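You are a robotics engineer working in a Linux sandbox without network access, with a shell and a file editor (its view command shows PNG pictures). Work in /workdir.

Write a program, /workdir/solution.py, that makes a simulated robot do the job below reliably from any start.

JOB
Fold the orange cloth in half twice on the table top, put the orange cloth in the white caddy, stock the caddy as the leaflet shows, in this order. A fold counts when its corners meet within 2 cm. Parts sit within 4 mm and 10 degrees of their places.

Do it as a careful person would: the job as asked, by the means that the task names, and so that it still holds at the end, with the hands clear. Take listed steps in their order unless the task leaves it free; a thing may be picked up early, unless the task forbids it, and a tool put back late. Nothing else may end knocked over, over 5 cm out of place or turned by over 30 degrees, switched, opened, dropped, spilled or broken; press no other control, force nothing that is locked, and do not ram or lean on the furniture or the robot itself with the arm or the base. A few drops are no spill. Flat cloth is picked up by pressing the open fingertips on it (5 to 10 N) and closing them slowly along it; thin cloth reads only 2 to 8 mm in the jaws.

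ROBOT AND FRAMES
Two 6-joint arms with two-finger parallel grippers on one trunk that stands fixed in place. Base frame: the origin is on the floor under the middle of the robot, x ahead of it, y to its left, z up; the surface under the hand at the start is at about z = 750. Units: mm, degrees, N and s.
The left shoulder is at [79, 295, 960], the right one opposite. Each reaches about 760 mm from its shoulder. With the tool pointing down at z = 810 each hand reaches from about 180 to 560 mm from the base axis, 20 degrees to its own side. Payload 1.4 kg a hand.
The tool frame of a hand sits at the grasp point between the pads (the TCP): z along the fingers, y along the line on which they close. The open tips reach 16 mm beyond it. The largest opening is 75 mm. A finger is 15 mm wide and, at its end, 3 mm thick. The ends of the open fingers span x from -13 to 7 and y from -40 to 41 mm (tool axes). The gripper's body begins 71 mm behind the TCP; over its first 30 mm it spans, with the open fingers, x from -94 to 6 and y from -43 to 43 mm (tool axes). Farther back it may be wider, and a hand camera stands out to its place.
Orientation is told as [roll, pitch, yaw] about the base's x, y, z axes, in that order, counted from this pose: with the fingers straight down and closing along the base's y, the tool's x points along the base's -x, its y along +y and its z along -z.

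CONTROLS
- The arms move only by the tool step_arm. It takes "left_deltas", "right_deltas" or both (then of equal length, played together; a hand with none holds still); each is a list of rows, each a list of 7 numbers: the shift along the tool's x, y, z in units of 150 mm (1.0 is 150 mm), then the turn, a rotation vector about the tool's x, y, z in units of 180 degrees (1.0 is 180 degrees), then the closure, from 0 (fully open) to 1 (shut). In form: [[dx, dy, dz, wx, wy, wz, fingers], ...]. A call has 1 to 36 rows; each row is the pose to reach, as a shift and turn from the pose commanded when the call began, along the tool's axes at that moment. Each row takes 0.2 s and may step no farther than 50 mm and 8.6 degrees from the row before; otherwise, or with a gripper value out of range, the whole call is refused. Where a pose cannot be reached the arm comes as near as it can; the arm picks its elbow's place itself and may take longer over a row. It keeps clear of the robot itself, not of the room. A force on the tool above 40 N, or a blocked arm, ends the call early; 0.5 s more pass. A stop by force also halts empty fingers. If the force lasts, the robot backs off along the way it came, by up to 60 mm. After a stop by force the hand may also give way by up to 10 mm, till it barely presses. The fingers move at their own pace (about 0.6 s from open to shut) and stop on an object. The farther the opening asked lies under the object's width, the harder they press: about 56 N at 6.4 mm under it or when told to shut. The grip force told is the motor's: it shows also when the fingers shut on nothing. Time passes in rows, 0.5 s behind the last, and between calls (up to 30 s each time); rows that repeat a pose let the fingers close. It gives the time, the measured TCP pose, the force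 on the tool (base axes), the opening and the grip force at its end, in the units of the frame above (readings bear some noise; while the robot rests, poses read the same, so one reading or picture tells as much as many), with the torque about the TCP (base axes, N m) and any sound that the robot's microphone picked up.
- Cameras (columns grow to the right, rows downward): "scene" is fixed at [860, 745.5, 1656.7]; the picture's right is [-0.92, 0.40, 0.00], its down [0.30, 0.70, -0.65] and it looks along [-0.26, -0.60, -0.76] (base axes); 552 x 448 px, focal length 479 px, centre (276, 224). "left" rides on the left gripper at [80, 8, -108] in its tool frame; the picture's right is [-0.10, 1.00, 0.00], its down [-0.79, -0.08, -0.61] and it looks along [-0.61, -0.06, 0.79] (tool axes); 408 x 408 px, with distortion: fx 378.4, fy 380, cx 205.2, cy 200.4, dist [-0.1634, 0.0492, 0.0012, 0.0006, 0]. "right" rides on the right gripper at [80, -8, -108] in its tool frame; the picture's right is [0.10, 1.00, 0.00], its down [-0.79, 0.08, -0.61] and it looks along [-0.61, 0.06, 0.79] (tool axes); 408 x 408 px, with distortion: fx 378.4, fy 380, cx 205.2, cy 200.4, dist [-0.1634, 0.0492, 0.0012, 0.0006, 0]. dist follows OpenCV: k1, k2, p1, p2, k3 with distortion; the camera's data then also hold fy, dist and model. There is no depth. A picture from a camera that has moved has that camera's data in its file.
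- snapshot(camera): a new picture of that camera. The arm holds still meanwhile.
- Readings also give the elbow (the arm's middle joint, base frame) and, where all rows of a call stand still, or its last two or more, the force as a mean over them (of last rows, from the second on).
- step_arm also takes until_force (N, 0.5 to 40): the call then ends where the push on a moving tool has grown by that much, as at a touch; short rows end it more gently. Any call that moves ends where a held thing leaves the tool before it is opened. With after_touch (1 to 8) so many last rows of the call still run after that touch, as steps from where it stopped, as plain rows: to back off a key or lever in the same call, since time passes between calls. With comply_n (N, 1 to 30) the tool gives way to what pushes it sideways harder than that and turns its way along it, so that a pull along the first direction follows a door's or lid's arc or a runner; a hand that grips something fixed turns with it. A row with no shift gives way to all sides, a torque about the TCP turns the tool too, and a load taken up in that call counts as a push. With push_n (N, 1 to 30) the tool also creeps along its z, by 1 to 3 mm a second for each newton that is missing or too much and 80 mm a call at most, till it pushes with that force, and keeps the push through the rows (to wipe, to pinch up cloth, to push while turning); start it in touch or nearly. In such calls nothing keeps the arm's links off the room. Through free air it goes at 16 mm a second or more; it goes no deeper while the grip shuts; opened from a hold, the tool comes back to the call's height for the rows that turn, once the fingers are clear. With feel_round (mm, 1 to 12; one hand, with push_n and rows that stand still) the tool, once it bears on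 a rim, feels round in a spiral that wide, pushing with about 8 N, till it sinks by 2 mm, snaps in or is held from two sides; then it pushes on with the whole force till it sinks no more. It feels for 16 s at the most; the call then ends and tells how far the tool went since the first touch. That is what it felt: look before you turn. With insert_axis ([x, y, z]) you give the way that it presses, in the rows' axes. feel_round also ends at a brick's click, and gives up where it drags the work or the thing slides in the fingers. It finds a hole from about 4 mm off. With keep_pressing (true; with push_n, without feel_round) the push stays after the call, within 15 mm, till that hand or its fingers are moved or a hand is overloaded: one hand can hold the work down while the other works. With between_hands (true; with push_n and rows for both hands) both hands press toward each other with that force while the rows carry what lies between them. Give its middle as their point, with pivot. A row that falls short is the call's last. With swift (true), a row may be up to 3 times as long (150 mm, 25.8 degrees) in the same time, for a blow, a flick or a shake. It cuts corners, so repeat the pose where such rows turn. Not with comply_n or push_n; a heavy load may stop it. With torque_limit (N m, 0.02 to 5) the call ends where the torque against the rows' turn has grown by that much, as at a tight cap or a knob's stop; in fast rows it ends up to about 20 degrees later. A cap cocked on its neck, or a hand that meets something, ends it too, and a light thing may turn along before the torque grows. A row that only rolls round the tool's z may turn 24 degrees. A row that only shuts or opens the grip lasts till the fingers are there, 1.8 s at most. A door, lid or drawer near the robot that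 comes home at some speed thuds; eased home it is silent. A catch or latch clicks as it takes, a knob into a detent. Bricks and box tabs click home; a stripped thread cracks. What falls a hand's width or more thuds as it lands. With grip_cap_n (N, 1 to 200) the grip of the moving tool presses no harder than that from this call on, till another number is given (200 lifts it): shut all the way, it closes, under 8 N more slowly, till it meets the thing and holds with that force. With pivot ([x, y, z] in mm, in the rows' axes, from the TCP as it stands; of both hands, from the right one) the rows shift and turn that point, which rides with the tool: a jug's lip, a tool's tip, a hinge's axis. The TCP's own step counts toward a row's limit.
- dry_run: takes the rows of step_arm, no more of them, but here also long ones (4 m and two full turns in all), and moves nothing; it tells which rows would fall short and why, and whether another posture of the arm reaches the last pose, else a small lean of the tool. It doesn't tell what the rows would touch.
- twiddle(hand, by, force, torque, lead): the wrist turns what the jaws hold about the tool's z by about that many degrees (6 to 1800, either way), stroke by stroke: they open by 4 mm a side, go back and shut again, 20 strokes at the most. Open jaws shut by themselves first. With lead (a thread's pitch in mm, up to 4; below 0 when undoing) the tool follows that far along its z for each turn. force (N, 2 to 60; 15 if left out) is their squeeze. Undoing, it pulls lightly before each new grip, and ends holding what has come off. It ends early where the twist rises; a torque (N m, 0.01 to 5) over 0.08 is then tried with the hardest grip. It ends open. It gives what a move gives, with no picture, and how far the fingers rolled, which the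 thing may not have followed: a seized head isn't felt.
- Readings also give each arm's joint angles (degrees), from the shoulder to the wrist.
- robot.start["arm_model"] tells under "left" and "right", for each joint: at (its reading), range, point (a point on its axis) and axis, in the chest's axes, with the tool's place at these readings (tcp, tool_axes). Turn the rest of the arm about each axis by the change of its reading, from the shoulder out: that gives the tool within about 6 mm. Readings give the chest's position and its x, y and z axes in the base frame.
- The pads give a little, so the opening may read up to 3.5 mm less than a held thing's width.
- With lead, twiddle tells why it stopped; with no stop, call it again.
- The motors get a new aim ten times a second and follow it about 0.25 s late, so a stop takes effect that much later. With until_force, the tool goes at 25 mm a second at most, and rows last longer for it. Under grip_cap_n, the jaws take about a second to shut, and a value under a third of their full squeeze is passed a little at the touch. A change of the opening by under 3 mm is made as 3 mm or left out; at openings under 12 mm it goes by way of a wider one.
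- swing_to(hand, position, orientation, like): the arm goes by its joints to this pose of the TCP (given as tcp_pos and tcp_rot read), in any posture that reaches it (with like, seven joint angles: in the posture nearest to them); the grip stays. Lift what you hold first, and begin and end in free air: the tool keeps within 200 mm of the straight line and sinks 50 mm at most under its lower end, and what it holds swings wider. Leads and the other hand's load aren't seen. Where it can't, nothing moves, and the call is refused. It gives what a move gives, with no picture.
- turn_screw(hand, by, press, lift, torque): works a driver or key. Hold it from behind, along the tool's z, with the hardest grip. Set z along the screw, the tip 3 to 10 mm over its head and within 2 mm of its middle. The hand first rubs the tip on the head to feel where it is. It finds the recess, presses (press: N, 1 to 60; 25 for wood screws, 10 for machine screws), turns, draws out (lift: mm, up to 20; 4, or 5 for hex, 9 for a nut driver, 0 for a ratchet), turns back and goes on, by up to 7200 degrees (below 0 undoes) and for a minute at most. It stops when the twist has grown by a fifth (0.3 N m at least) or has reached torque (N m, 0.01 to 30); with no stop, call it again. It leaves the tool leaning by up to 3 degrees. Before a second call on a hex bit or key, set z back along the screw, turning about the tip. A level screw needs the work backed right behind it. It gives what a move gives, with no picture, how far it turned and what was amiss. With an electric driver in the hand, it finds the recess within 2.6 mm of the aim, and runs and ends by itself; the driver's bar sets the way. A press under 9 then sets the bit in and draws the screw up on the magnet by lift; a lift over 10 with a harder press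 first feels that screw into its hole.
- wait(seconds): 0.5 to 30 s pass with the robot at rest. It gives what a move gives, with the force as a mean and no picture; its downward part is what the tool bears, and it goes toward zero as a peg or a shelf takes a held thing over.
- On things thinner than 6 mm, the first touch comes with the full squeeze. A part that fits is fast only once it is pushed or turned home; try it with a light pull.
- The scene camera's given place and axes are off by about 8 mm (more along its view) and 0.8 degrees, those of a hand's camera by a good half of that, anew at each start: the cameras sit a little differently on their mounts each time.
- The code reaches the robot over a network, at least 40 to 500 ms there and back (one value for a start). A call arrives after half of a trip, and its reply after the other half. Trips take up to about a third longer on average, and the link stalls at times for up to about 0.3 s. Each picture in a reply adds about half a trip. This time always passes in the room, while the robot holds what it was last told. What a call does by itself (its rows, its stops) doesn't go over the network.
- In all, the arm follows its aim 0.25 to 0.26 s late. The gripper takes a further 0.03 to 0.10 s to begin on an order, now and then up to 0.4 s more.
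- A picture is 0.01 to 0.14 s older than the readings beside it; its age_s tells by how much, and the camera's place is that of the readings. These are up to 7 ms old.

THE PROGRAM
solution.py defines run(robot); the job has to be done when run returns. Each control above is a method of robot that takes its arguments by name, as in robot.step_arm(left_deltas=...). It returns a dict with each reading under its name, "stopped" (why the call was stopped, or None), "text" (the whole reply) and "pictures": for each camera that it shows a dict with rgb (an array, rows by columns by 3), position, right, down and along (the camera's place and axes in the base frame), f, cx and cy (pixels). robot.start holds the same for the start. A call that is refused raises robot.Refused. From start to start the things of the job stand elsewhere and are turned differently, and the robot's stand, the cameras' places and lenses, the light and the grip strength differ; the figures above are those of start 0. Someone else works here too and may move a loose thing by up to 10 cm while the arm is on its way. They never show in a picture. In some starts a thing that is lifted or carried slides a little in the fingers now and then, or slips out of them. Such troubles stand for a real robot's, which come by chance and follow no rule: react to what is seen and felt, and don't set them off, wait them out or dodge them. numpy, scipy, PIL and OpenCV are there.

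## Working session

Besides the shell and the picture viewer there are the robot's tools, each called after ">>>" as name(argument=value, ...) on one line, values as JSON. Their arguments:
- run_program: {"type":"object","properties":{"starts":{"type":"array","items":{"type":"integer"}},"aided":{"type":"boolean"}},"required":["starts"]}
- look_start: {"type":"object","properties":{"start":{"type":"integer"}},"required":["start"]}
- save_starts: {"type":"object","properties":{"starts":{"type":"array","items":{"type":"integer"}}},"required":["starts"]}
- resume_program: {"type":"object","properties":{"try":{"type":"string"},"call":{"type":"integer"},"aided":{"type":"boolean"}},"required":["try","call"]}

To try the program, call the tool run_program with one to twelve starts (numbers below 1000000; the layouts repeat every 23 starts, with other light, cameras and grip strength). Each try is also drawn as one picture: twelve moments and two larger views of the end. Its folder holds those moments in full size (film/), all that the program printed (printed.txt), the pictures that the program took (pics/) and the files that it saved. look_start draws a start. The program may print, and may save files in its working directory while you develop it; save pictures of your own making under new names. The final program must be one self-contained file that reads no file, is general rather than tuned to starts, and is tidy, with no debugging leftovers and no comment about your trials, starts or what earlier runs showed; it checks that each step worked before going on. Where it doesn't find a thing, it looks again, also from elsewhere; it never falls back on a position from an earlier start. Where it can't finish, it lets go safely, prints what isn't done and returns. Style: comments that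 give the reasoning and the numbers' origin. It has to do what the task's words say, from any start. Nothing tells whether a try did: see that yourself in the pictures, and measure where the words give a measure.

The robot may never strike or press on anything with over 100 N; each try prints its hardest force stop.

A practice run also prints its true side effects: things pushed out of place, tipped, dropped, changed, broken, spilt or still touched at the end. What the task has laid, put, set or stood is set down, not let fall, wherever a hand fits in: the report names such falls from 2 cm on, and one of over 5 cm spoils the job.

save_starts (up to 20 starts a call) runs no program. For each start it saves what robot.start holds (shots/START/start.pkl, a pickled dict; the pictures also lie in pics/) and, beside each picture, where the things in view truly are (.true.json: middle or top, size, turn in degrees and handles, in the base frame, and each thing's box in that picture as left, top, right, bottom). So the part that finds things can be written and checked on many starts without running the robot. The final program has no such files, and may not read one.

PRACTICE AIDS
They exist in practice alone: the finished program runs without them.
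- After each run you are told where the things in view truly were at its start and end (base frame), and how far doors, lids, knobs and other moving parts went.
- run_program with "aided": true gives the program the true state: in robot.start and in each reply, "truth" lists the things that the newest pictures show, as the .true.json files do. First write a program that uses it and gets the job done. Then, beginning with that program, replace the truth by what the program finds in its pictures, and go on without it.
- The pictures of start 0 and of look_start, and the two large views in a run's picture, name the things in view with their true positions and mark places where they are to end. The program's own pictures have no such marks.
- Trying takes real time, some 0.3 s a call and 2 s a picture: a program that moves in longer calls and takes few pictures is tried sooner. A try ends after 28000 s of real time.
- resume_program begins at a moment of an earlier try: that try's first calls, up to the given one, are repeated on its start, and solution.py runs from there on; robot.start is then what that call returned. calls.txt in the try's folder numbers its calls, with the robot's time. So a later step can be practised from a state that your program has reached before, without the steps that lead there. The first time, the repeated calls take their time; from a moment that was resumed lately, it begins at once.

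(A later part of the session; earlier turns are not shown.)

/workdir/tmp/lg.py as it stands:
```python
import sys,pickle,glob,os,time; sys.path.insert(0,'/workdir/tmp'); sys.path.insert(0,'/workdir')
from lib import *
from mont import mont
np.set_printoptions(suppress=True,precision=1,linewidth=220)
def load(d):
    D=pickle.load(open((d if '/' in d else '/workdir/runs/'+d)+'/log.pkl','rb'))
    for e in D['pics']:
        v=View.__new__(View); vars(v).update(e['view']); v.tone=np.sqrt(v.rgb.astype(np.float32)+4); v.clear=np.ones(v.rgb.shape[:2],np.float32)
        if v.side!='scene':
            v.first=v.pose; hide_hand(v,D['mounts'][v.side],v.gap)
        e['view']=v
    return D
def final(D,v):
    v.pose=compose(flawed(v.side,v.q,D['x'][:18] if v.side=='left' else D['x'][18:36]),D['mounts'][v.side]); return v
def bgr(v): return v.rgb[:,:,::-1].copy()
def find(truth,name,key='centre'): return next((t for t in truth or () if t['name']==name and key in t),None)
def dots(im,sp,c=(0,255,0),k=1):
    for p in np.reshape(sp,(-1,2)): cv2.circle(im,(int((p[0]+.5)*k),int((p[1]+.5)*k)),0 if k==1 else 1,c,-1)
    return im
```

View /workdir/runs/028_start2372/film.png

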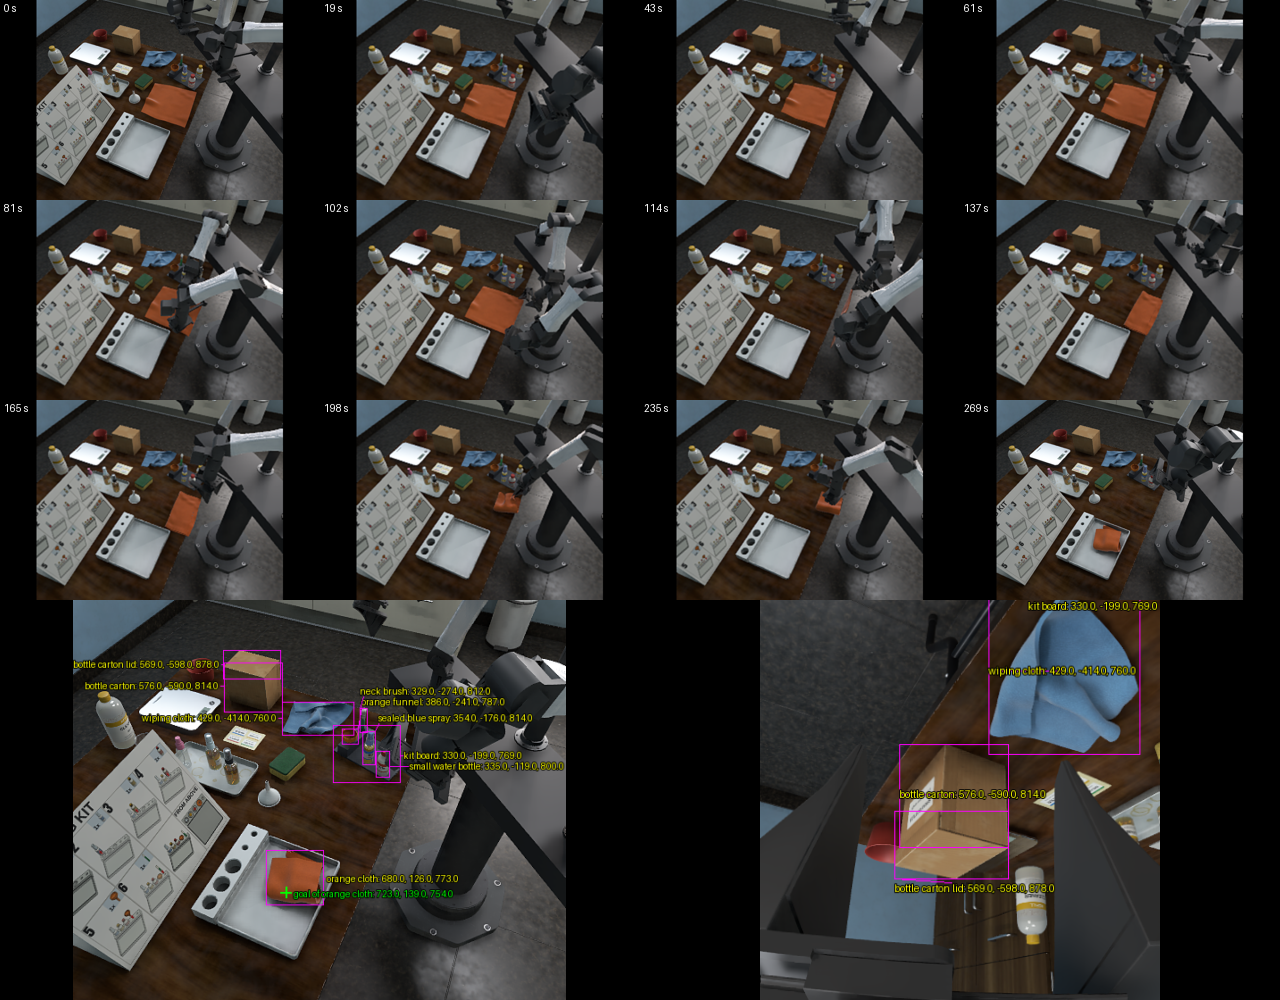

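```bash
cd /workdir; grep -vE "^ *[0-9.]+ c[0-9]+ (route|vantage|see_|corner \()" runs/028_start2369/log.txt | tail -n +55 | cut -c1-230 | head -90; echo; tail -22 runs/028_start2370/log.txt | cut -c1-300
```

```text
  80.0 c36 PIC 11 left measure
  80.0 c36 ## measure [142.4 -15.2 389.3 -19.5] T 141,-13,0 388,-17,-2 392,225,3 162,229,3 0.1s
  80.0 c36 ## choose 0.2 0.1s
  85.5 c37   go l 22 [185.2  15.9  40.4] e [-0.4 -0.  -0.6] [-0.1 -0.2 -0.1] F [-0.7  0.  -0.2] gap 0.0  
  90.8 c38   go r 23 [350.4   9.8  42.9] e [-6.1  2.7  1.9] [-0.5  0.   0.8] F [-0.2  0.3  0.8] gap 0.0  
  93.1 c39   go l 8 [186.8  12.9   0.7] e [ 1.7 -0.8  5.7] [-0.6 -0.7  0.7] F [-1.1  0.1  4.4] gap 0.0  
  93.1 c39   go r 8 [346.2  14.7   0.9] e [ 5.2  7.  10.5] [ 1.8 -1.   0.1] F [1.1 2.8 4.9] gap 0.0  
  94.5 c40   go l 4 [185.6  12.3   0.5] e [ 0.6 -5.2  5.7] [-1.3 -0.1 -0.4] F [ 0.2 -1.   6.6] gap 0.0  
  94.5 c40   go r 4 [345.2  20.6   0.8] e [ 1.   6.4 10.8] [ 1.2 -0.4  0.4] F [-2.2 -3.6  2.3] gap 0.0  
  95.6 c41   go l 2 [185.6  12.3   0.4] e [-0.2  0.5 -0.1] [-0.  0. -0.] F [-1.3 -1.2  7.3] gap 0.0  
  95.6 c41   go r 2 [345.   20.6   1.1] e [ 2.  -1.6  0.3] [-0.1 -0.1  0. ] F [-3.8 -3.8  3.9] gap 0.0  
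  96.7 c42   go l 2 [185.8  12.5   0.3] e [-0.2  0.3 -0.1] [-0.1 -0.  -0. ] F [-0.2 -1.4  7.5] gap 0.0  
  96.7 c42   go r 2 [344.9  20.6   1. ] e [ 2.1 -1.7 -0.1] [-0. -0. -0.] F [-2.3 -3.2  3.1] gap 0.0  
  97.8 c43   go l 2 [185.8  12.5   0.3] e [-0.2  0.3  0. ] [-0.  0. -0.] F [-1.  -0.6  7.5] gap 0.0  
  97.8 c43   go r 2 [345.   19.8   1.1] e [ 1.4 -1.1  0.1] [-0.2 -0.1  0.1] F [-1.5 -2.9  1.7] gap 0.0  
  98.9 c44   go l 2 [185.8  12.5   0.3] e [-0.2  0.3  0. ] [-0.  0. -0.] F [-1.7 -1.4  7.5] gap 0.0  
  98.9 c44   go r 2 [345.2  19.6   1.4] e [ 1.2 -1.2  0.3] [-0.3 -0.4  0.1] F [-2.1 -3.3  1.9] gap 0.0  
 100.0 c45   go l 2 [185.8  12.4   0.3] e [-0.2  0.4  0. ] [-0. -0.  0.] F [ 0.4 -0.3  6.9] gap 0.0  
 100.0 c45   go r 2 [345.1  19.8   1.2] e [ 1.4 -1.2 -0.2] [-0.3 -0.3  0. ] F [-2.7 -3.4  1.7] gap 0.0  
 101.1 c46   go l 2 [186.   12.3   0.3] e [ 4.9 -1.7  6.8] [-0.6 -1.1 -0. ] F [-0.3 -0.5  8.4] gap 0.0  
 101.1 c46   go r 2 [344.5  19.8   0.8] e [ 5.3  5.2 11.3] [ 1.2 -1.3 -0.1] F [1.7 1.3 3.8] gap 0.0  
 103.2 c47   go l 6 [184.8  12.8  59.7] e [ 1.1  0.5 -0.7] [ 0.1 -0.3  0.2] F [ 1.4 -0.4 -1.5] gap 0.0  
 103.2 c47   go r 6 [347.2  18.4  53.9] e [-2.6 -0.8 -6.8] [-0.6  0.8  0.2] F [ 0.9  0.3 -0.8] gap 0.0  
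 103.2 c47 ## drag [184.9  16.1 347.9  16. ] [184.   16.  347.   18.8] 0.3s
 106.8 c48   go l 14 [ 204.7 -299.8  237.7] e [-0.8 -1.4  3.4] [ 0.4 -0.7  1. ] F [1.5 0.4 0.4] gap 0.0  
 111.9 c49   go r 22 [873.5 366.4 235.6] e [ 1.6 -2.5  1.3] [-1.3 -0.8  0.1] F [0.9 0.2 0.7] gap 0.0  
 115.6 c50   go l 15 [ 244.5 -107.   236.2] e [-1.2 -0.1 -2.9] [-0.   0.5  0.3] F [-1.7 -0.2 -1.2] gap 74.5  
 115.6 c51 PIC 12 left measure
 115.6 c51 ## measure [142.8 -14.1 389.  -17.9] T 141,-13,0 388,-17,-1 392,225,3 162,229,3 0.2s
 115.6 c51 ## choose 0.7 0.1s
 120.4 c52   go l 18 [165.2 -12.3  76.5] e [-1.5  0.9 -1.4] [0.3 0.1 0.2] F [-0.7  0.   0.4] gap 55.6  
 125.1 c53   go r 20 [366.6 -15.7  78.2] e [-3.3  3.7  0.4] [0.6 0.6 0.5] F [-0.2 -3.9  0.3] gap 56.5  
 125.1 c54 PIC 13 left scoop
 125.1 c55 PIC 14 right scoop
 127.8 c56   go l 7 [158.5 -11.2  -4.5] e [-0.3  0.6 -0.4] [ 0.1  0.1 -0.1] F [-0.4  0.   1. ] gap 55.6  
 127.8 c56   go r 7 [366.1  -9.4  -3.5] e [ 1.5 -0.2  0.6] [-0.1  0.1  0. ] F [0.5 0.1 0.4] gap 56.5  
 130.5 c57   go l 10 [160.6   1.6  10.2] e [-3.   0.3  1.2] [-0.1  0.3 -0.1] F [ 2.1  0.3 -0.6] gap 20.8  
 130.5 c57   go r 10 [370.4   8.5  -4.8] e [  0.8  -5.5 -13.8] [-0.9  0.2  0. ] F [  3.7   3.5 -11.5] gap 31.7  
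 131.6 c58   go l 2 [157.9  -2.4   6.9] e [0.1 0.8 0.9] [ 0.1 -0.2  0.1] F [-0.3  0.3  0.7] gap 15.8  
 131.6 c58   go r 2 [370.8   7.2  -5.1] e [  3.6  -8.6 -11.5] [-2.8 -1.1 -0. ] F [ 2.1 -2.   0.3] gap 30.2  
 132.9 c59   grip [('l', 0, 2.3), ('r', 0, 30.2)] {'grip_cap_n': 200} 
 136.6 c60   go l 15 [156.7  -9.3  32.3] e [ 2.2  0.4 -0.7] [ 0.4 -0.5  0. ] F [-0.5 -0.3 -1.3] gap 55.6  
 136.6 c60   go r 15 [369.5 -10.4  36.2] e [-1.7 -1.7  3.2] [-0.7 -0.1  0.1] F [ 0.2  0.4 -1.6] gap 55.4  
 136.6 c60 ## scoop False [('l', -1, array([40., 10.,  1.]), 55.6, array([156.7,  -9.3,  32.3]), 0), ('r', 1, array([ 40., -30.,   1.]), 55.4, array([369.5, -10.4,  36.2]), 0)]
 136.6 c61 PIC 15 left scoop
 136.6 c61 STATE scooped 15 T 144,-13,1 390,-15,0 392,225,3 162,229,3
 136.6 c62 PIC 16 right scoop
 136.6 c62 STATE scooped 16 T 144,-13,1 390,-15,0 392,225,3 162,229,3
 142.1 c63   go r 21 [870.2 362.  238.7] e [-4.3  3.7  4.4] [-0.3  0.6 -0.1] F [ 1.  -1.3  0.8] gap 55.4  
 145.7 c64   go l 14 [276.9 -39.8 192. ] e [ 0.7 -0.7  0.5] [-0.1 -0.2  0.2] F [ 0.9 -0.4 -0.9] gap 74.5  
 145.7 c65 PIC 17 left measure
 145.7 c65 ## measure [145.5 -14.3 393.1 -15.2] T 144,-13,1 390,-15,0 392,225,3 162,229,3 0.2s
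 145.7 c65 ## choose 0.9 0.1s
 149.6 c66   go l 14 [166.8 -11.4  78.2] e [-0.1  0.9  0.3] [0.7 0.  0.2] F [0.  0.3 0.4] gap 55.6  
 154.3 c67   go r 20 [373.1  -9.3  75.5] e [-3.4  0.5 -2.3] [0.3 1.1 0.5] F [-1.2 -3.3  0.2] gap 62.6  
 154.3 c68 PIC 18 left scoop
 154.3 c69 PIC 19 right scoop
 157.0 c70   go l 7 [162.2 -13.2  -5.9] e [-2.4  1.3 -1.8] [-0.   0.2 -0. ] F [ 0.1 -0.2  0.7] gap 55.6  
 157.0 c70   go r 7 [372.9  -6.7  -4.6] e [-0.6 -0.1 -0.5] [-0.   0.2  0.3] F [0.5 0.1 1. ] gap 62.6  
 159.9 c71   go l 10 [161.    3.6   8. ] e [-0.1  0.5 -1. ] [ 0.  -0.4 -0.1] F [ 1.7  0.2 -1.7] gap 20.6  
 159.9 c71   go r 10 [377.2   5.6   5.9] e [-2.9 -3.6 -3. ] [-0.5  0.6 -0.2] F [ 0.6 -0.8 -1.1] gap 22.7  
 161.0 c72   go l 2 [162.4  -2.    5.9] e [-0.7 -0.7 -0.1] [-0.1  0.3  0. ] F [ 0.4  0.3 -0.4] gap 15.5  
 161.0 c72   go r 2 [373.1  -2.4   8.8] e [-0.7 -0.1  2.9] [-0.2  0.4  0.3] F [-0.1 -2.8  0.1] gap 17.6  
 162.3 c73   grip [('l', 0, 2.3), ('r', 0, 2.5)] {'grip_cap_n': 200} 
 162.3 c73 ## scoop True [('l', -1, array([40., 10.,  1.]), 2.3, array([162.5,  -2.1,   5.9]), array([-23.1, -12. ])), ('r', 1, array([ 35., -30.,   1.]), 2.5, array([373.8,  -0.9,   9.4]), array([ 20.7, -15.7]))]
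 162.3 c74 PIC 20 left scoop
 162.3 c74 STATE scooped 20 T 146,-10,18 390,-12,26 395,221,3 162,229,3
 162.3 c75 PIC 21 right scoop
 162.3 c75 STATE scooped 21 T 146,-10,18 390,-12,26 395,221,3 162,229,3
 164.8 c76   go l 6 [165.   -8.8  45.7] e [ 1.1 -3.2  0.6] [-0.7 -0.2  0. ] F [-0.1  0.5 -1.8] gap 2.3  
 164.8 c76   go r 6 [376.6  -8.2  46.5] e [ 0.3 -4.6  1.4] [-1.5 -0.6  0.2] F [1.7 2.6 0.3] gap 2.5  
 168.9 c77   go l 17 [162.  -45.9 110.8] e [0.2 1.5 0.8] [ 0.2 -0.6 -0.1] F [-0.1  0.9  0.7] gap 2.3  
 168.9 c77   go r 17 [373.1 -44.7 110.5] e [ 0.5 -0.   0.5] [ 0.  -0.1  0.2] F [-0.2 -0.6  0.2] gap 2.5  
 172.7 c78   go l 15 [158.3 180.6  88.7] e [5.  1.8 3.6] [-0.2 -1.7  0. ] F [-4.7  1.6  0.1] gap 2.3  
 172.7 c78   go r 15 [371.7 177.4  86.8] e [0.8 1.6 1.9] [0.4 0.2 0.2] F [ 1.2  2.3 -0.2] gap 2.5  
 175.2 c79   go l 9 [161.4  80.4  84.4] e [ 3.  -0.2  2.3] [-0.6 -0.3 -0.1] F [ 3.  -0.6 -1.2] gap 2.3  
 175.2 c79   go r 9 [372.4  79.3  82.8] e [ 1.6 -0.1  0.8] [-0.1 -0.2 -0.1] F [-1.3 -2.9  0.1] gap 2.5  
 177.2 c80   go l 6 [159.8  47.4  52.2] e [2.9 0.9 0.2] [ 0.2 -0.2 -0.1] F [ 2.9 -0.5 -0.9] gap 2.3  
 177.2 c80   go r 6 [372.   51.1  52.7] e [2.1 0.2 0.6] [ 0.2 -0.5  0. ] F [-0.5 -2.4 -0.1] gap 2.5  
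 177.2 c81 PIC 22 left g
 177.2 c81 ## corner_below None T 143,41,65 389,41,73 407,16,9 172,-26,-6 0.0s
 177.2 c82 PIC 23 right g
 177.2 c82 ## corner_below None T 143,41,65 389,41,73 407,16,9 172,-26,-6 0.0s
 179.3 c83   go l 4 [162.6  74.9  52.4] e [-0.8  0.8  0.4] [0.  0.1 0. ] F [-2.7  0.2 -0.1] gap 2.3  
 179.3 c83   go r 4 [374.2  78.2  51.1] e [-1.3  0.7 -0.9] [0.1 0.3 0.4] F [-1.2 -2.4  0.1] gap 2.5  
 179.3 c84 PIC 24 left g
 179.3 c84 ## corner_below None T 146,70,66 390,67,72 407,16,9 172,-26,-6 0.0s
 179.3 c85 PIC 25 right g
 179.3 c85 ## corner_below None T 146,70,66 390,67,72 407,16,9 172,-26,-6 0.0s
 182.6 c86   go l 10 [161.4  22.8   9. ] e [ 1.9 -0.5 -1. ] [ 0.1 -0.5 -0.1] F [ 0.4 -0.2  1.7] gap 2.3  

  File "solution.py", line 1903, in bring
    self.measure()
    ~~~~~~~~~~~~^^
  File "solution.py", line 2424, in g
    t=time.process_time(); r=f(s,*a,**k); log('##',name,*show(s,r,*a),f'{time.process_time()-t:.1f}s'); return r
                             ~^^^^^^^^^^
  File "solution.py", line 1834, in measure
    self.room.park(arms[1])
    ~~~~~~~~~~~~~~^^^^^^^^^
  File "solution.py", line 558, in park
    self.travel(arm, PARKED[arm.side], ask=ask)
    ~~~~~~~~~~~^^^^^^^^^^^^^^^^^^^^^^^^^^^^^^^^
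  File "solution.py", line 548, in travel
    self.park(other, ask=False)
    ~~~~~~~~~^^^^^^^^^^^^^^^^^^
  File "solution.py", line 558, in park
    self.travel(arm, PARKED[arm.side], ask=ask)
    ~~~~~~~~~~~^^^^^^^^^^^^^^^^^^^^^^^^^^^^^^^^
  File "solution.py", line 554, in travel
    raise Trouble(f"the {arm.side} hand was stopped on its way: {stopped}")
<run_path>.Trouble: the left hand was stopped on its way: out of reach
```

```bash
cd /workdir; grep -E "go |## " runs/028_start2370/log.txt | tail -12 | cut -c1-400; grep -vE "^ *[0-9.]+ c[0-9]+ (route|vantage|see_|corner \()" runs/028_start2369/log.txt | grep -A40 "c86   go l" | cut -c1-200; cat show.py; python show.py 4 0.8 028_start2369 22,23,24,25,26,27,28,29,30,31,32,33
```

```text
  70.8 c32   go l 2 [184.9  14.9   1.4] e [ 1.2  0.3 -0.1] [-0.  -0.2 -0. ] F [ 2.5 -1.2  3.7] gap 0.0  
  70.8 c32   go r 2 [349.2   6.5  -0.9] e [-3.5  4.2 -0.6] [0.4 0.4 0.4] F [0.9 3.8 3.9] gap 0.0  
  72.0 c33   go l 2 [185.   14.    1.4] e [ 0.6  0.9 -0. ] [-0.  -0.1  0.1] F [ 3.3 -1.6  3.2] gap 0.0  
  72.0 c33   go r 2 [349.    8.6  -1.2] e [-1.8  2.8 -0.3] [0.4 0.4 0.2] F [0.9 4.4 5. ] gap 0.0  
  73.0 c34   go l 2 [185.3  13.6   1.4] e [0.2 0.8 0. ] [-0.  -0.2 -0. ] F [ 3.  -2.   3.2] gap 0.0  
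  73.0 c34   go r 2 [349.1  11.5  -1.5] e [-0.3  0.9 -0.3] [ 0.2 -0.1 -0. ] F [0.8 4.8 5.4] gap 0.0  
  73.9 c35   go l 2 [185.2  14.1   1.7] e [ 5.8 -2.9  8.6] [-0.9 -1.3  0. ] F [ 0.8 -1.1  4.8] gap 0.0  
  73.9 c35   go r 2 [349.   10.6  -1.6] e [2.9 3.6 9.4] [ 0.8 -0.8  0.3] F [-0.2  2.1  7.8] gap 0.0  
  75.8 c36   go l 6 [184.4  12.6  57.5] e [-0.4  1.6 -4.1] [ 0.5  0.4 -0.2] F [-0.5 -0.6 -0.7] gap 0.0  
  75.8 c36   go r 6 [351.9   9.6  54.2] e [-2.4 -1.3 -4.2] [-0.2  1.   0.4] F [-0.8  0.4 -0.7] gap 0.0  
  75.8 c36 ## drag [202.9  53.7 367.8  47.8] [184.5  16.  349.6  16. ] 0.4s
  76.8 c37   go l 13 [161.7 -20.4  85.5] e [ 258.7 -238.9 -148.6] [-18.2  10.7  59.9] F [2.3 0.1 0.2] gap 0.0 out of reach left hand out of reach, approached as far as the arm can: row 2 (row 2: the arm would meet the other arm; short by 18.0 mm and 2.0 degrees)
 182.6 c86   go l 10 [161.4  22.8   9. ] e [ 1.9 -0.5 -1. ] [ 0.1 -0.5 -0.1] F [ 0.4 -0.2  1.7] gap 2.3  
 182.6 c86   go r 10 [372.8  26.7  13.2] e [ 2.1 -0.6  3.2] [-0.  -0.1 -0.3] F [-1.  -2.6  1.3] gap 2.5  
 182.6 c87 PIC 26 left let_go
 182.6 c87 STATE laid [161.4  22.8   9. ] 26 T 145,19,23 390,18,32 405,14,6 170,-25,-3
 182.6 c88 PIC 27 right let_go
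 182.6 c88 STATE laid [372.8  26.7  13.2] 27 T 145,19,23 390,18,32 405,14,6 170,-25,-3
 186.5 c89   go l 13 [160.7  -9.4  73.8] e [-1.   1.5  2.7] [0.4 0.2 0.1] F [-0.9  0.3 -1.5] gap 55.4  
 186.5 c89   go r 13 [374.3  -5.8  75.3] e [-1.2  0.5  0.3] [ 0.3  0.4 -0.2] F [ 0.8 -0.2 -1.3] gap 55.2  
 186.5 c90 PIC 28 left let_go
 186.5 c90 STATE free 28 T 146,7,9 390,-2,9 407,4,9 170,-26,-5
 191.2 c91   go r 19 [868.5 368.3 238.9] e [-0.   0.8  4.5] [-0.5 -0.9 -0.4] F [ 1.5 -0.8  0.8] gap 55.2  
 193.8 c92   go l 9 [310.1  38.5 193.6] e [-1.4  0.4  2.1] [ 0.1 -0.1  0.1] F [-1.2 -0.4 -1. ] gap 75.0  
 193.8 c93 PIC 29 left measure
 197.2 c94   go l 12 [ 309.3 -175.2  228.1] e [0.8 0.3 3.6] [ 0.  -0.8  0.7] F [ 0.6 -0.6  0.6] gap 75.0  
 197.2 c95 PIC 30 left measure
 200.6 c96   go l 11 [194.  -25.3 255.9] e [-1.6  1.8 -2.9] [0.6 0.8 0.1] F [-2.1  0.5 -1.2] gap 75.0  
 200.6 c97 PIC 31 left measure
 207.1 c98   go l 27 [468.6 -17.1 251.8] e [-0.7  0.8  4.8] [-0.7 -0.7 -0.8] F [ 0.8 -0.5  0.5] gap 75.0  
 207.1 c99 PIC 32 left measure
 210.6 c100   go l 12 [ 469.4 -131.8  249.3] e [-1.9  2.5  3. ] [-0.7 -0.2  0.5] F [ 0.4 -0.6  0.6] gap 75.0  
 210.6 c101 PIC 33 left measure
 213.6 c102   go l 10 [ 339.4 -219.7  301.7] e [-2.9  0.4  3.4] [-0.5 -1.   1.2] F [-0.3 -0.7 -0.6] gap 75.0  
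 213.6 c103 PIC 34 left measure
 213.6 c103 Traceback (most recent call last):
  File "solution.py", line 2490, in run
    try: _run(Spy(robot))
         ~~~~^^^^^^^^^^^^
  File "solution.py", line 2483, in run
    C=Cloth(K); C.first_fold(); C.measure(140); print('F1',gaps(2),round(NOW['t']),end=' ')
                                ~~~~~~~~~^^^^^
  File "solution.py", line 2424, in g
    t=time.process_time(); r=f(s,*a,**k); log('##',name,*show(s,r,*a),f'{time.process_time()-t:.1f}s'); return r
                             ~^^^^^^^^^^
  File "solution.py", line 1846, in measure
    raise Trouble("the cloth's corners were not found")
<run_path>.Trouble: the cloth's corners were not found

import sys; sys.path.insert(0,'/workdir/tmp')
from lg import *
# show.py cols scale run i,j,k [run i,j,k ...]
cols,scale=int(sys.argv[1]),float(sys.argv[2]); ims=[];lb=[]
for run,idx in zip(sys.argv[3::2],sys.argv[4::2]):
    L=pickle.load(open(f'runs/{run}/log.pkl','rb'))['pics']
    for i in map(int,idx.split(',')):
        im=L[i]['view']['rgb'][:,:,::-1]; s=L[i]['view']['side']
        ims.append(im[:340] if s!='scene' else im[60:400,100:508]); lb.append(f'{run[9:]}:{i}{s[0]}')
mont(ims,'tmp/a.png',cols,scale,lb)
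```

View /workdir/tmp/a.png

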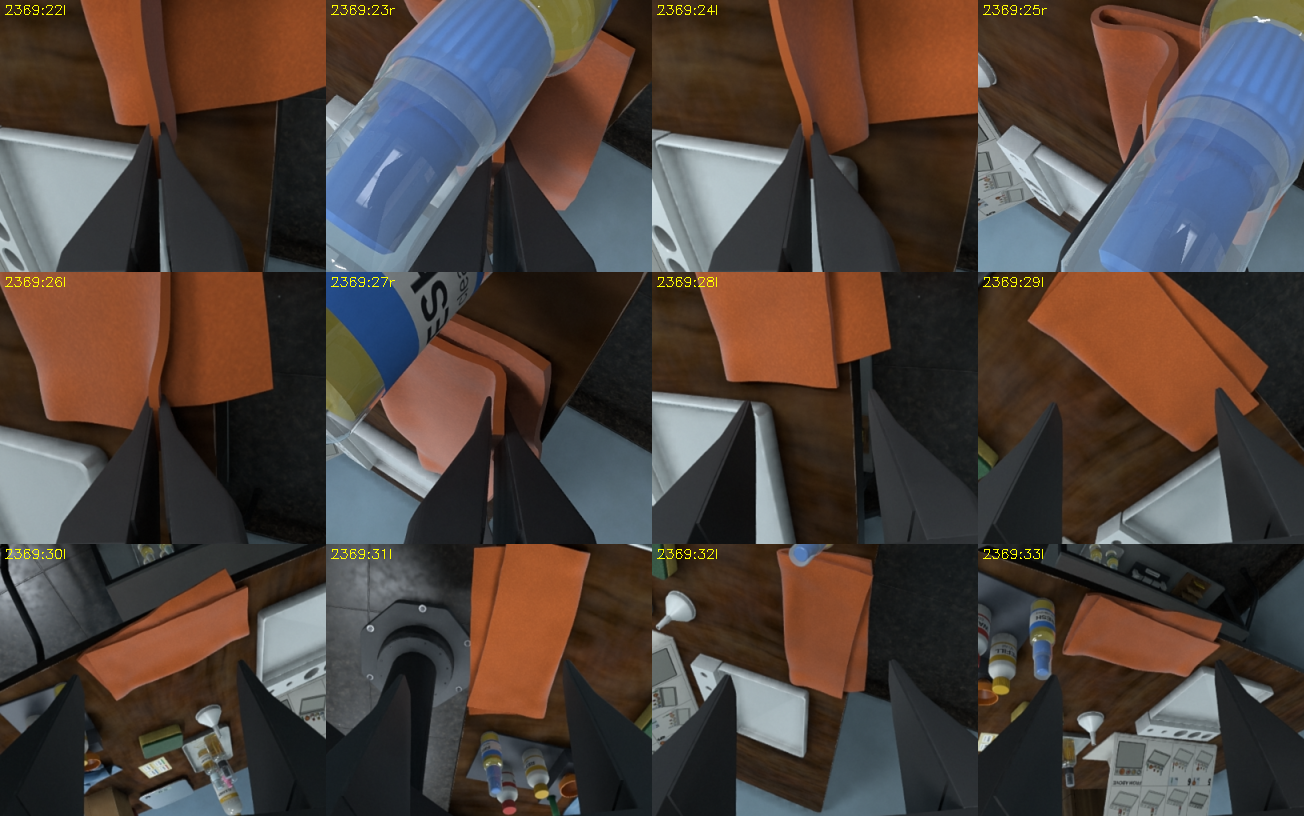

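```bash
cd /workdir; for s in 2386 2390 2381 2372; do echo == $s;  grep -E "go |STATE|grip" runs/028_start$s/log.txt | tail -9 | cut -c1-200; done; python show.py 4 0.8 028_start2386 34,35,36,37 028_start2390 34,35,36,37 028_start2381 35,36,37,38 028_start2372 32,33,34,35
```

```text
== 2386
 235.0 c115   go l 4 [370.9   0.   12.2] e [ 1.9 -2.   6.1] [-0.4 -0.6  0.2] F [ 0.1 -2.5  1.1] gap 14.7  
 240.9 c116   grip [('l', 0, 8.8)] {'grip_cap_n': 200} 
 240.9 c117 STATE scooped 36 T 388,-19,35 391,-4,15 386,-18,30 396,-17,37
 244.2 c118   go l 11 [376.    8.5 134.3] e [-1.4 -4.6 -0.6] [-1.3  0.4  0. ] F [-1.1  3.7  0. ] gap 8.8  
 248.6 c119   go l 18 [ 72.2 167.  137.7] e [-1.4 -0.3  2.8] [ 0.1  0.5 -0.1] F [ 1.2 -2.  -0.5] gap 8.8  
 252.3 c120   go l 15 [ 73.  132.7  23.5] e [ 8.9 -1.  10.1] [ 0.  -2.1  0.3] F [0.2 0.3 3.9] gap 8.8  
 256.6 c121   go l 16 [ 77.6 117.3 127.3] e [ 0.  -4.3  4.3] [-1.4 -0.6 -0.2] F [ 0.   0.6 -1.8] gap 54.6  
 258.9 c122   go l 7 [-45.6  18.8 267.4] e [ 0.7 -2.2  4. ] [-1.8 -1.8  0.1] F [-0.4 -0.1 -1.8] gap 74.5  
 258.9 c123 STATE in T 120,120,34 118,136,27 128,103,28 127,122,41
== 2390
 273.1 c126   go l 4 [382.7   4.9  10.9] e [ 6.5 -2.9  4.6] [-0.1 -2.   0. ] F [1.5 0.  2.5] gap 16.5  
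 274.5 c127   grip [('l', 0, 8.1)] {'grip_cap_n': 200} 
 274.5 c128 STATE scooped 36 T 409,6,16 403,-4,27 408,-3,21 408,4,22
 277.4 c129   go l 11 [383.8   9.3 133. ] e [-0.7 -1.  -1.9] [-0.4  0.2 -0.1] F [-1.2 -1.  -1.1] gap 8.1  
 281.7 c130   go l 18 [ 74.5 160.6 124.8] e [-7.8 -3.9 -9.7] [-0.3  2.5 -0. ] F [-1.5 -0.4 -1. ] gap 8.1  
 284.9 c131   go l 13 [ 69.3 134.   23.9] e [ 9.6  1.3 10.5] [ 1.5 -1.7 -1.3] F [-0.2 -1.4  5.1] gap 8.1  
 288.7 c132   go l 16 [ 67.5 119.9 123.6] e [1.6 1.5 0.2] [0.4 0.1 0.7] F [-0.5 -1.3 -1.9] gap 54.8  
 292.6 c133   go l 16 [ 82.3  63.6 286.3] e [3.5 2.8 0.9] [ 0.4 -0.4 -0.7] F [-2.5 -0.5 -2.1] gap 74.8  
 292.6 c134 STATE in T 120,128,27 112,104,30 126,75,31 116,117,38
== 2381
 235.3 c120   go l 4 [371.5   6.7  11.6] e [ 6.9 -4.9  5.2] [-1.2 -1.4 -0.4] F [ 0.5 -0.2  3.5] gap 13.3  
 236.6 c121   grip [('l', 0, 8.6)] {'grip_cap_n': 200} 
 236.6 c122 STATE scooped 37 T 385,-11,33 393,0,20 396,-11,21 391,-12,41
 239.7 c123   go l 11 [372.8   8.7 133.4] e [-1.4  0.4 -1.6] [ 0.3 -0.2  0.4] F [ 0.5  0.4 -1.7] gap 8.5  
 244.0 c124   go l 18 [ 63.7 166.1 131.3] e [ 1.1  3.2 -3.4] [1.3 0.2 0.7] F [-5.2 -0.5 -0.8] gap 8.5  
 247.5 c125   go l 14 [ 64.7 131.8  22.9] e [ 7.8 -4.3  9.4] [-1.6 -2.6 -0.6] F [ 2.1 -0.8  2.5] gap 8.5  
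 251.4 c126   go l 16 [ 60.6 114.7 116.6] e [ 1.7  3.9 -5.7] [ 0.7 -0.  -0. ] F [-0.7 -0.4 -1.5] gap 54.8  
 254.1 c127   go l 9 [207.4  -7.  338.4] e [ 1.  -1.5  3.4] [-0.  -1.4 -0.7] F [1.  0.6 0.8] gap 74.8  
 254.1 c128 STATE in T 100,105,18 107,108,13 102,65,41 103,97,24
== 2372
 249.7 c118   go l 4 [368.9   6.2  11.9] e [ 5.8 -5.1  5.6] [-1.6 -1.3 -0.1] F [ 0.  -1.5  2.6] gap 13.2  
 251.0 c119   grip [('l', 0, 8.9)] {'grip_cap_n': 200} 
 251.0 c120 STATE scooped 34 T 378,-10,30 390,2,16 392,-10,19 385,-7,35
 254.3 c121   go l 11 [369.8   7.8 134.1] e [-2.2  0.8 -0.9] [ 0.1  0.2 -0.1] F [-0.1  0.2 -0.5] gap 8.9  
 258.9 c122   go l 18 [ 65.2 162.5 130.8] e [-1.9  4.2 -4. ] [0.8 0.7 0.3] F [-3.6  1.4 -1.4] gap 8.9  
 262.5 c123   go l 14 [ 68.2 129.4  22.3] e [ 4.2 -5.7  8.9] [-1.2 -1.6 -1. ] F [1.7 0.1 1.9] gap 8.9  
 266.5 c124   go l 16 [ 64.4 111.7 116.8] e [ 1.2  4.  -4.9] [0.7 0.1 0.2] F [-0.4 -0.4 -1. ] gap 55.4  
 268.9 c125   go l 8 [154.6   3.8 364.3] e [-0.2  0.6  3.3] [-0.2 -1.2 -0.1] F [ 0.   1.  -2.1] gap 74.9  
 268.9 c126 STATE in T 92,111,28 99,125,22 99,108,10 95,108,35
```

View /workdir/tmp/a.png

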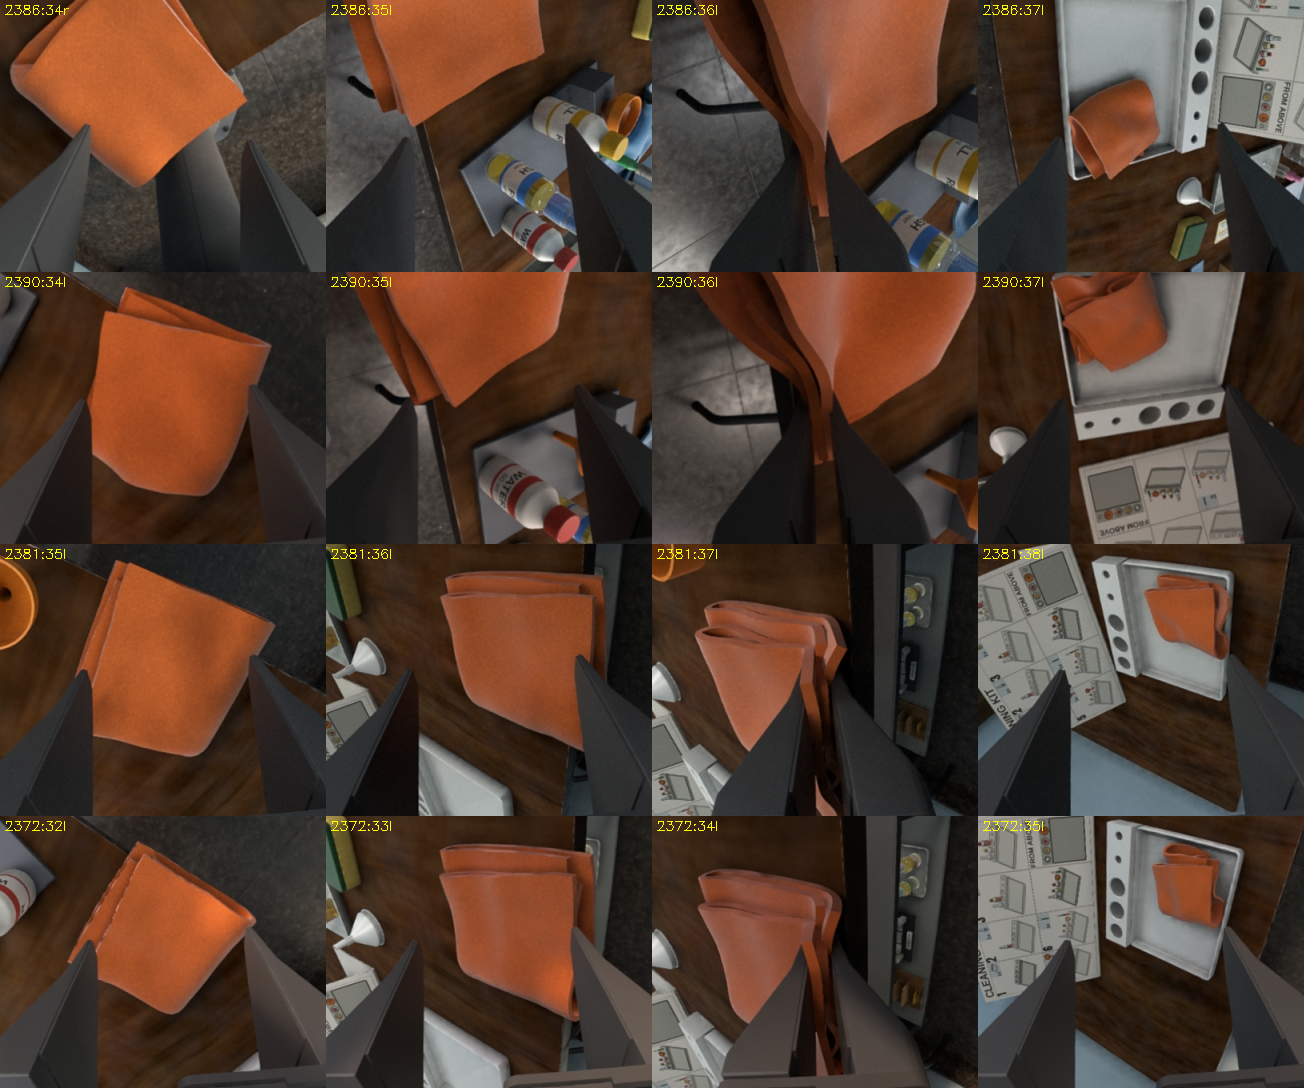

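```bash
cd /workdir; cat src/80_stock.py; sed -n 1,40p src/40_caddy.py
```

```text
# ------------------------------------------------------------------ stocking the caddy

CADDY_MIDDLE = vec(0, (TRAY_BACK + BLOCK_BACK) / 2, 0)
# The caddy's way (x, y, turn) in the room's frame. It is turned near the edge, where its corners,
# 177 from its middle, clear the things behind the strip.
TURNING = vec((90, 140, 0), (150, 108, -35), (190, 108, -60))


def at_height_of(pose, other, above):
    """A pose moved straight up or down to `above` mm over another."""
    return at_height(pose[0], other[0][2] + above), pose[1]


class Stocking:
    """The holes are beyond the reach of an upright hand. So the caddy is drawn to the place where the
    cloth lay, with its holes toward the parts, and is put back afterwards."""

    def __init__(self, kit):
        self.kit, self.survey, self.room = kit, kit.survey, kit.room
        self.home = self.spot()

    def spot(self):
        """The caddy's middle and turn in the room's frame."""
        place, axes = relative(self.room.frame, self.survey.caddy)
        return np.r_[(place + axes @ CADDY_MIDDLE)[:2], heading(axes[:, 0])]

    def pose(self, spots):
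        axes = self.room.frame[1] @ about(Z, spots[..., 2])
        return self.room.at(spots[..., 0], spots[..., 1]) - axes @ CADDY_MIDDLE, axes

    def seat(self, part, caddy=None):
        """Where a part's foot belongs."""
        return carried(caddy or self.survey.caddy, vec(HOLE_X[self.kit.parts.index(part)], HOLE_Y, BLOCK_TOP - HOLE_DEPTH))

    def follow(self):
        for part in self.kit.seated:
            self.kit.note(part, (self.seat(part), np.eye(3)))

    def locate(self, arm):
        """Looks for the caddy around where it is thought to be."""
        views = []
        for attempt in range(4):
            views.append(self.survey.look(arm, self.survey.caddy_corners(), 320 + 50 * attempt, earlier=views))
            view = views[-1].without(self.kit.balls())
            if self.survey.see_caddy(view, 30):
                return self.follow()
            score, spot = spot_caddy(view)    # someone may have moved it
            if score > 0.58 or attempt == 1:
                self.survey.guess(self.survey.CADDY, spot if score > 0.58 else self.survey.x[self.survey.CADDY],
                                  np.diag(vec(20, 20, 6) ** 2))
                self.follow()
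                if self.survey.see_caddy(views[-1].without(self.kit.balls()), 48):
                    return self.follow()
        raise Trouble("the caddy was lost from sight")

    def wall_grip(self, spots):
        """The arm and the grip on one of the tray's walls, in the caddy's frame, that suit the whole way."""
        side = CADDY_HALF - WALL / 2
        walls = np.array([*[(s * side, y, 90) for s in (-1, 1) for y in range(-75, 60, 20)],
                          *[(x, TRAY_BACK + WALL / 2, 0) for x in range(-100, 101, 25)]])
        grips = grid(range(len(walls)), (0, 180), range(-35, 46, 5))
        walls = walls[grips[:, 0].astype(int)]
        # The fingertips end 4 mm above the tray's floor.
        local = placed(np.c_[walls[:, :2], np.full(len(walls), TRAY_FLOOR + 7)], tool(walls[:, 2] + grips[:, 1], grips[:, 2]))
        riders = [part.name for part in self.kit.seated]
        best = (np.inf, None, None)
        for arm in self.kit.arms:
            rooms = np.min([joint_room(arm.joints(compose(self.pose(spot), local))) for spot in spots], 0)
            tried = np.argsort(-rooms.min(1))[:150]
            costs = (np.maximum(20 - rooms[tried], 0) ** 2).sum(1) / 100 + 1000 * (rooms[tried].min(1) < 2)
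            but = ("caddy", self.room.other(arm).side)
            for i, spot in enumerate(spots):
                poses = compose(self.pose(spot), chosen(local, tried))
                costs += self.room.strain(arm, poses, 26, (*but, *riders, "cloth") if i else but) / (len(spots) if i else 1)
            if costs.min() < best[0]:
                best = costs.min(), arm, chosen(local, tried[costs.argmin()])
        if best[0] > 500:
            raise Trouble("no hand can draw the caddy")
        return best[1:]

    def draw(self, marks):
        """Slides the caddy through these spots by a wall of its tray."""
        for attempt in range(3):
            way = np.vstack([self.spot(), marks])
            way[0, 2] = way[1, 2] + wrap(way[0, 2] - way[1, 2])
            spots = np.vstack([np.linspace(a, b, int(max(norm(b - a) / 25, 2)), endpoint=False)
                               for a, b in zip(way[:-1], way[1:])] + [way[-1]])
            arm, local = self.wall_grip(spots)
            self.room.park(self.room.other(arm))
            self.room.travel(arm, shifted(compose(self.survey.caddy, local), 55 * Z), opening=FULL_GAP)
            if not self.survey.see_caddy(self.survey.picture(arm).without(self.kit.balls()), 18):
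                self.locate(arm)
                self.room.travel(arm, shifted(compose(self.survey.caddy, local), 55 * Z))
            grasp = compose(self.survey.caddy, local)
            arm.move(shifted(grasp, 22 * Z), speed=100, opening=26)
            arm.move(grasp, speed=50)
            grip({arm: [0] * 2}, grip_cap_n=200)
            if 0.8 < arm.gap < 9 and apart(arm.pose, grasp)[0] < 7:
                path = [compose(self.pose(spot), local) for spot in spots[1:]]
                if not arm.move(*path, speed=70, free=False):
                    for _ in range(2):    # the soft arm lags behind: pull on by as much
                        arm.move(path[-1], speed=40, free=False, onward=True)
                arm.relax()
            place, axes = compose(arm.pose, inverted(local))
            moved = compose((place, axes), inverted(self.survey.caddy))
            self.survey.guess(self.survey.CADDY, np.r_[place[:2], heading(axes[:, 0])], np.diag(vec(12, 12, 5) ** 2))
            self.follow()
            if "cloth" in self.room.things:
                self.room.things["cloth"][:, :2] = carried(moved, self.room.things["cloth"][:, :3])[:, :2]
            grip({arm: [24] * 2})
            arm.move(shifted(arm.pose, 20 * Z), shifted(arm.pose, 60 * Z), speed=100)
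            self.locate(arm)
            off = self.spot() - marks[-1]
            if norm(off[:2]) < 24 + 8 * attempt and abs(wrap(off[2])) < 12:
                return
            # Go on with the mark after the one that it has got to.
            marks = marks[min(norm(way - self.spot()).argmin(), len(marks) - 1):]
        raise Trouble("the caddy could not be drawn to its place")

    def bring(self):
        # The parts' board reaches up to 140 mm to the left of the brush.
        lefts = self.room.local(self.kit.balls()[:, :3])[:, 0] - self.kit.balls()[:, 3]
        limit = min(lefts.min() - 18, self.room.local(self.kit.parts[-1].pose[0])[0] - 140)
        self.draw(np.vstack([TURNING, (np.clip(limit - CADDY_HALF, 200, 300), 140, -90)]))

    def put_back(self):
        self.draw(np.vstack([TURNING[::-1], self.home]))

    def sight_seat(self, part, view, pose, guess, search):
        """A part's seat as this very picture shows it, which is free of the arm's errors; or None. It is
        within `search` mm of `guess`, and the part is at `pose`."""
        caddy, eye, seat = self.survey.caddy, view.pose[0], self.seat(part)
        points, tangents = caddy_edges((eye - caddy[0]) @ caddy[1], 3)
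        points, tangents = carried(caddy, points), tangents @ caddy[1].T
        useful = (norm(points - seat - HOLE_DEPTH * Z) < 60) & ~part.covers(points, eye, pose)
        for other in self.kit.others(part):
            useful &= ~other.covers(points, eye)
        spots, steps = view.across(points, tangents)
        useful &= view.shows(spots)
        points, steps = points[useful], steps[useful]
        if len(points) < 15:
            return None
        white, shifts = view.tone.min(2), guess - seat + grid(*[range(-search, search + 1)] * 2, [0])
        (du, dv), tried = slopes(white, 2.0), view.project(points + shifts[:, None])
        score = np.clip(pick(du, tried) * steps[:, 0] + pick(dv, tried) * steps[:, 1], -0.1, 0.4).sum(1)
        shift, image = shifts[score.argmax()], cv2.GaussianBlur(white, (0, 0), 0.9)
        for reach in (4, 2.5):
            found, weight = view.edges(image, view.project(points + shift), steps, reach, lambda d: d / 0.5)
            shift, miss, _ = robust_fit(lambda x: ((view.project(points + x) - found) * steps).sum(1) * weight,
                                        shift, reach / 3, (guess - seat, vec(search, search, 0.1) / 2))
        good = (weight > 0.4) & (abs(miss) < 1.2)
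        return seat + shift if good.sum() > max(12, 0.35 * len(points)) else None

    def insert(self):
        """Sets the held part into its hole. Returns where the hole was seen."""
        kit, arm, part = self.kit, self.kit.arm, self.kit.part
        for _ in range(2):
            pose = kit.setting(self.seat(part))
            self.room.travel(arm, shifted(pose, (HOLE_DEPTH + 40) * Z), speed=170)
            view = self.survey.picture(arm)
            kit.in_hand(view)
            foot = self.sight_seat(part, view, kit.held, self.seat(part), 12)
            if foot is not None:
                break
            self.locate(arm)
        else:
            raise Trouble(f"the hole for the {part.name} is not seen")
        arm.move(shifted(kit.setting(foot, pose), (HOLE_DEPTH + 20) * Z), speed=50)
        felt = False
        for _ in range(5):
            view = self.survey.picture(arm)
            kit.in_hand(view, felt)
            seen = self.sight_seat(part, view, kit.held, foot, 4)
            foot = foot if seen is None else seen
            pose = kit.setting(foot, pose)
            self.hover(foot + (HOLE_DEPTH + 7) * Z, pose)
            arm.move(at_height_of(arm.pose, pose, HOLE_DEPTH - 11), speed=25, free=False, onward=True)
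            if (arm.pose[0] - pose[0])[2] < HOLE_DEPTH - 6:
                # The hole leads now: go straight down from where it has put the hand, rocking if it jams.
                down = at_height_of(arm.pose, pose, -6)
                arm.move(down, speed=35, free=False, onward=True)
                for depth in (2, 8):
                    if (arm.pose[0] - pose[0])[2] > 4:
                        arm.move(*[shifted(down, 3 * toward(a) - depth * Z) for a in range(0, 400, 60)],
                                 shifted(down, -depth * Z), speed=30, free=False)
                if (arm.pose[0] - pose[0])[2] < 14:
                    return foot
            if (arm.pose[0] - pose[0])[2] > HOLE_DEPTH - 12:
                # It stands on the rim, which tells how deep it is in the grip.
                kit.holding(relative(arm.pose, (at_height(kit.held[0], foot[2] + HOLE_DEPTH - 1), kit.held[1])))
                felt = True
            arm.move(at_height_of(arm.pose, kit.setting(foot, pose), HOLE_DEPTH + 14), speed=40, free=False)
        raise Trouble(f"the {part.name} does not enter its hole")

    def hover(self, point, pose):
        """Brings the held part's foot from above to a point. The rim's chamfer catches it from 3 mm off,
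        and the sticking joints scatter as much, so the hand comes down anew until it is well within."""
        arm, drift = self.kit.arm, np.zeros(3)
        for attempt in range(12):
            aim = self.kit.setting(point - drift, pose)
            arm.move(shifted(aim, 13 * Z), aim, speed=45, free=False)
            miss = self.kit.held[0] - point
            if norm(miss[:2]) < 1.2 + 0.12 * attempt and miss[2] > -5:
                break
            drift += 0.6 * miss

    def sits(self, part, view, guess):
        """Whether a picture shows a part down in its hole; None if it cannot tell."""
        foot = self.sight_seat(part, view, (guess, np.eye(3)), guess, 3)
        foot = guess if foot is None else foot
        pose, share = part.fit(view, (foot, np.eye(3)), (1.5, 1.5, 12, 2, 2), self.kit.others(part), HOLE_DEPTH + 1)
        return None if share < 0 else share > SEEN and norm(pose[0] - foot) < 9

    def stock(self, part):
        kit = self.kit
        if kit.part is None:
            if part.pose is None:
                kit.find([part], 420)
            if norm((part.pose[0] - self.seat(part))[:2]) < 15 and part.upright:    # it has got there after all
                kit.seated.append(part)
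                return self.follow()
            if not part.upright and not part.slim:
                kit.stand_up(part)
            goals, heights = [(self.seat(part), np.eye(3))], (GRIP_HEIGHTS[part.name],)
            if not part.upright and kit.plan(part, goals, heights) is None:
                kit.lay_out(part, lambda: kit.plan(part, goals, heights))
            kit.take(part, goals, heights)
        foot = self.insert()
        if not self.sits(part, kit.release(), foot):
            kit.note(part, None)
            raise Trouble(f"the {part.name} does not sit in its hole")
        kit.seated.append(part)
        self.follow()

# ------------------------------------------------------------------ the caddy

# Measured in its pictures. Origin: on the table under the tray's middle; y points to the holes.
CADDY_HALF, TRAY_BACK, BLOCK_FRONT, BLOCK_BACK = 125.0, -97.0, 98.0, 154.0
TRAY_FLOOR, TRAY_RIM, BLOCK_TOP, WALL = 4.0, 22.0, 36.0, 4.5
HOLE_X, HOLE_Y, CHAMFER = (-95.7, -46.7, 4.2, 60.1, 104.0), 126.2, 2.6
HOLE_RADII, HOLE_DEPTH = (15.8, 18.4, 18.4, 6.2, 6.7), 32.0


def flat_pose(spot):
    """The pose of something that stands on the table at spot = (x, y, yaw)."""
    return at_height(spot, TABLE_Z), turn(spot[2] * Z)


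def caddy_boxes(pose):
    """The block with the holes and the tray's three other walls."""
    across, along = (-CADDY_HALF, CADDY_HALF), (TRAY_BACK, BLOCK_FRONT)
    return [box(pose, across, (BLOCK_FRONT - WALL, BLOCK_BACK), (0, BLOCK_TOP)),
            box(pose, across, (TRAY_BACK, TRAY_BACK + WALL), (0, TRAY_RIM)),
            *[box(pose, (x, x + WALL), along, (0, TRAY_RIM)) for x in (-CADDY_HALF, CADDY_HALF - WALL)]]


def caddy_edges(eye, density=1):
    """Points on the caddy's outline and in its holes as seen from `eye`, with their tangents. The
    white side is always on the same hand of the tangent."""
    points, outward = [], []

    def ridge(a, b, face1, face2, rounding, n):
        p = np.linspace(a, b, n * density) - rounding * (face1 + face2)
        d1, d2 = (eye - p) @ face1, (eye - p) @ face2
        normal = unit(abs(d2)[:, None] * face1 + abs(d1)[:, None] * face2)
        outline = (d1 * d2 < 0) & (np.minimum(abs(d1), abs(d2)) > 6)    # just one face is seen
        points.append((p + rounding * normal)[outline])
        outward.append(normal[outline])

    for z_tray, z_block, face, rounding in ((0, 0, -Z, 3.5), (TRAY_RIM, BLOCK_TOP, Z, 1.8)):
        for s in (-1, 1):
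            x = s * CADDY_HALF
            ridge((x, TRAY_BACK + 14, z_tray), (x, BLOCK_FRONT - 30, z_tray), s * X, face, rounding, 14)
```

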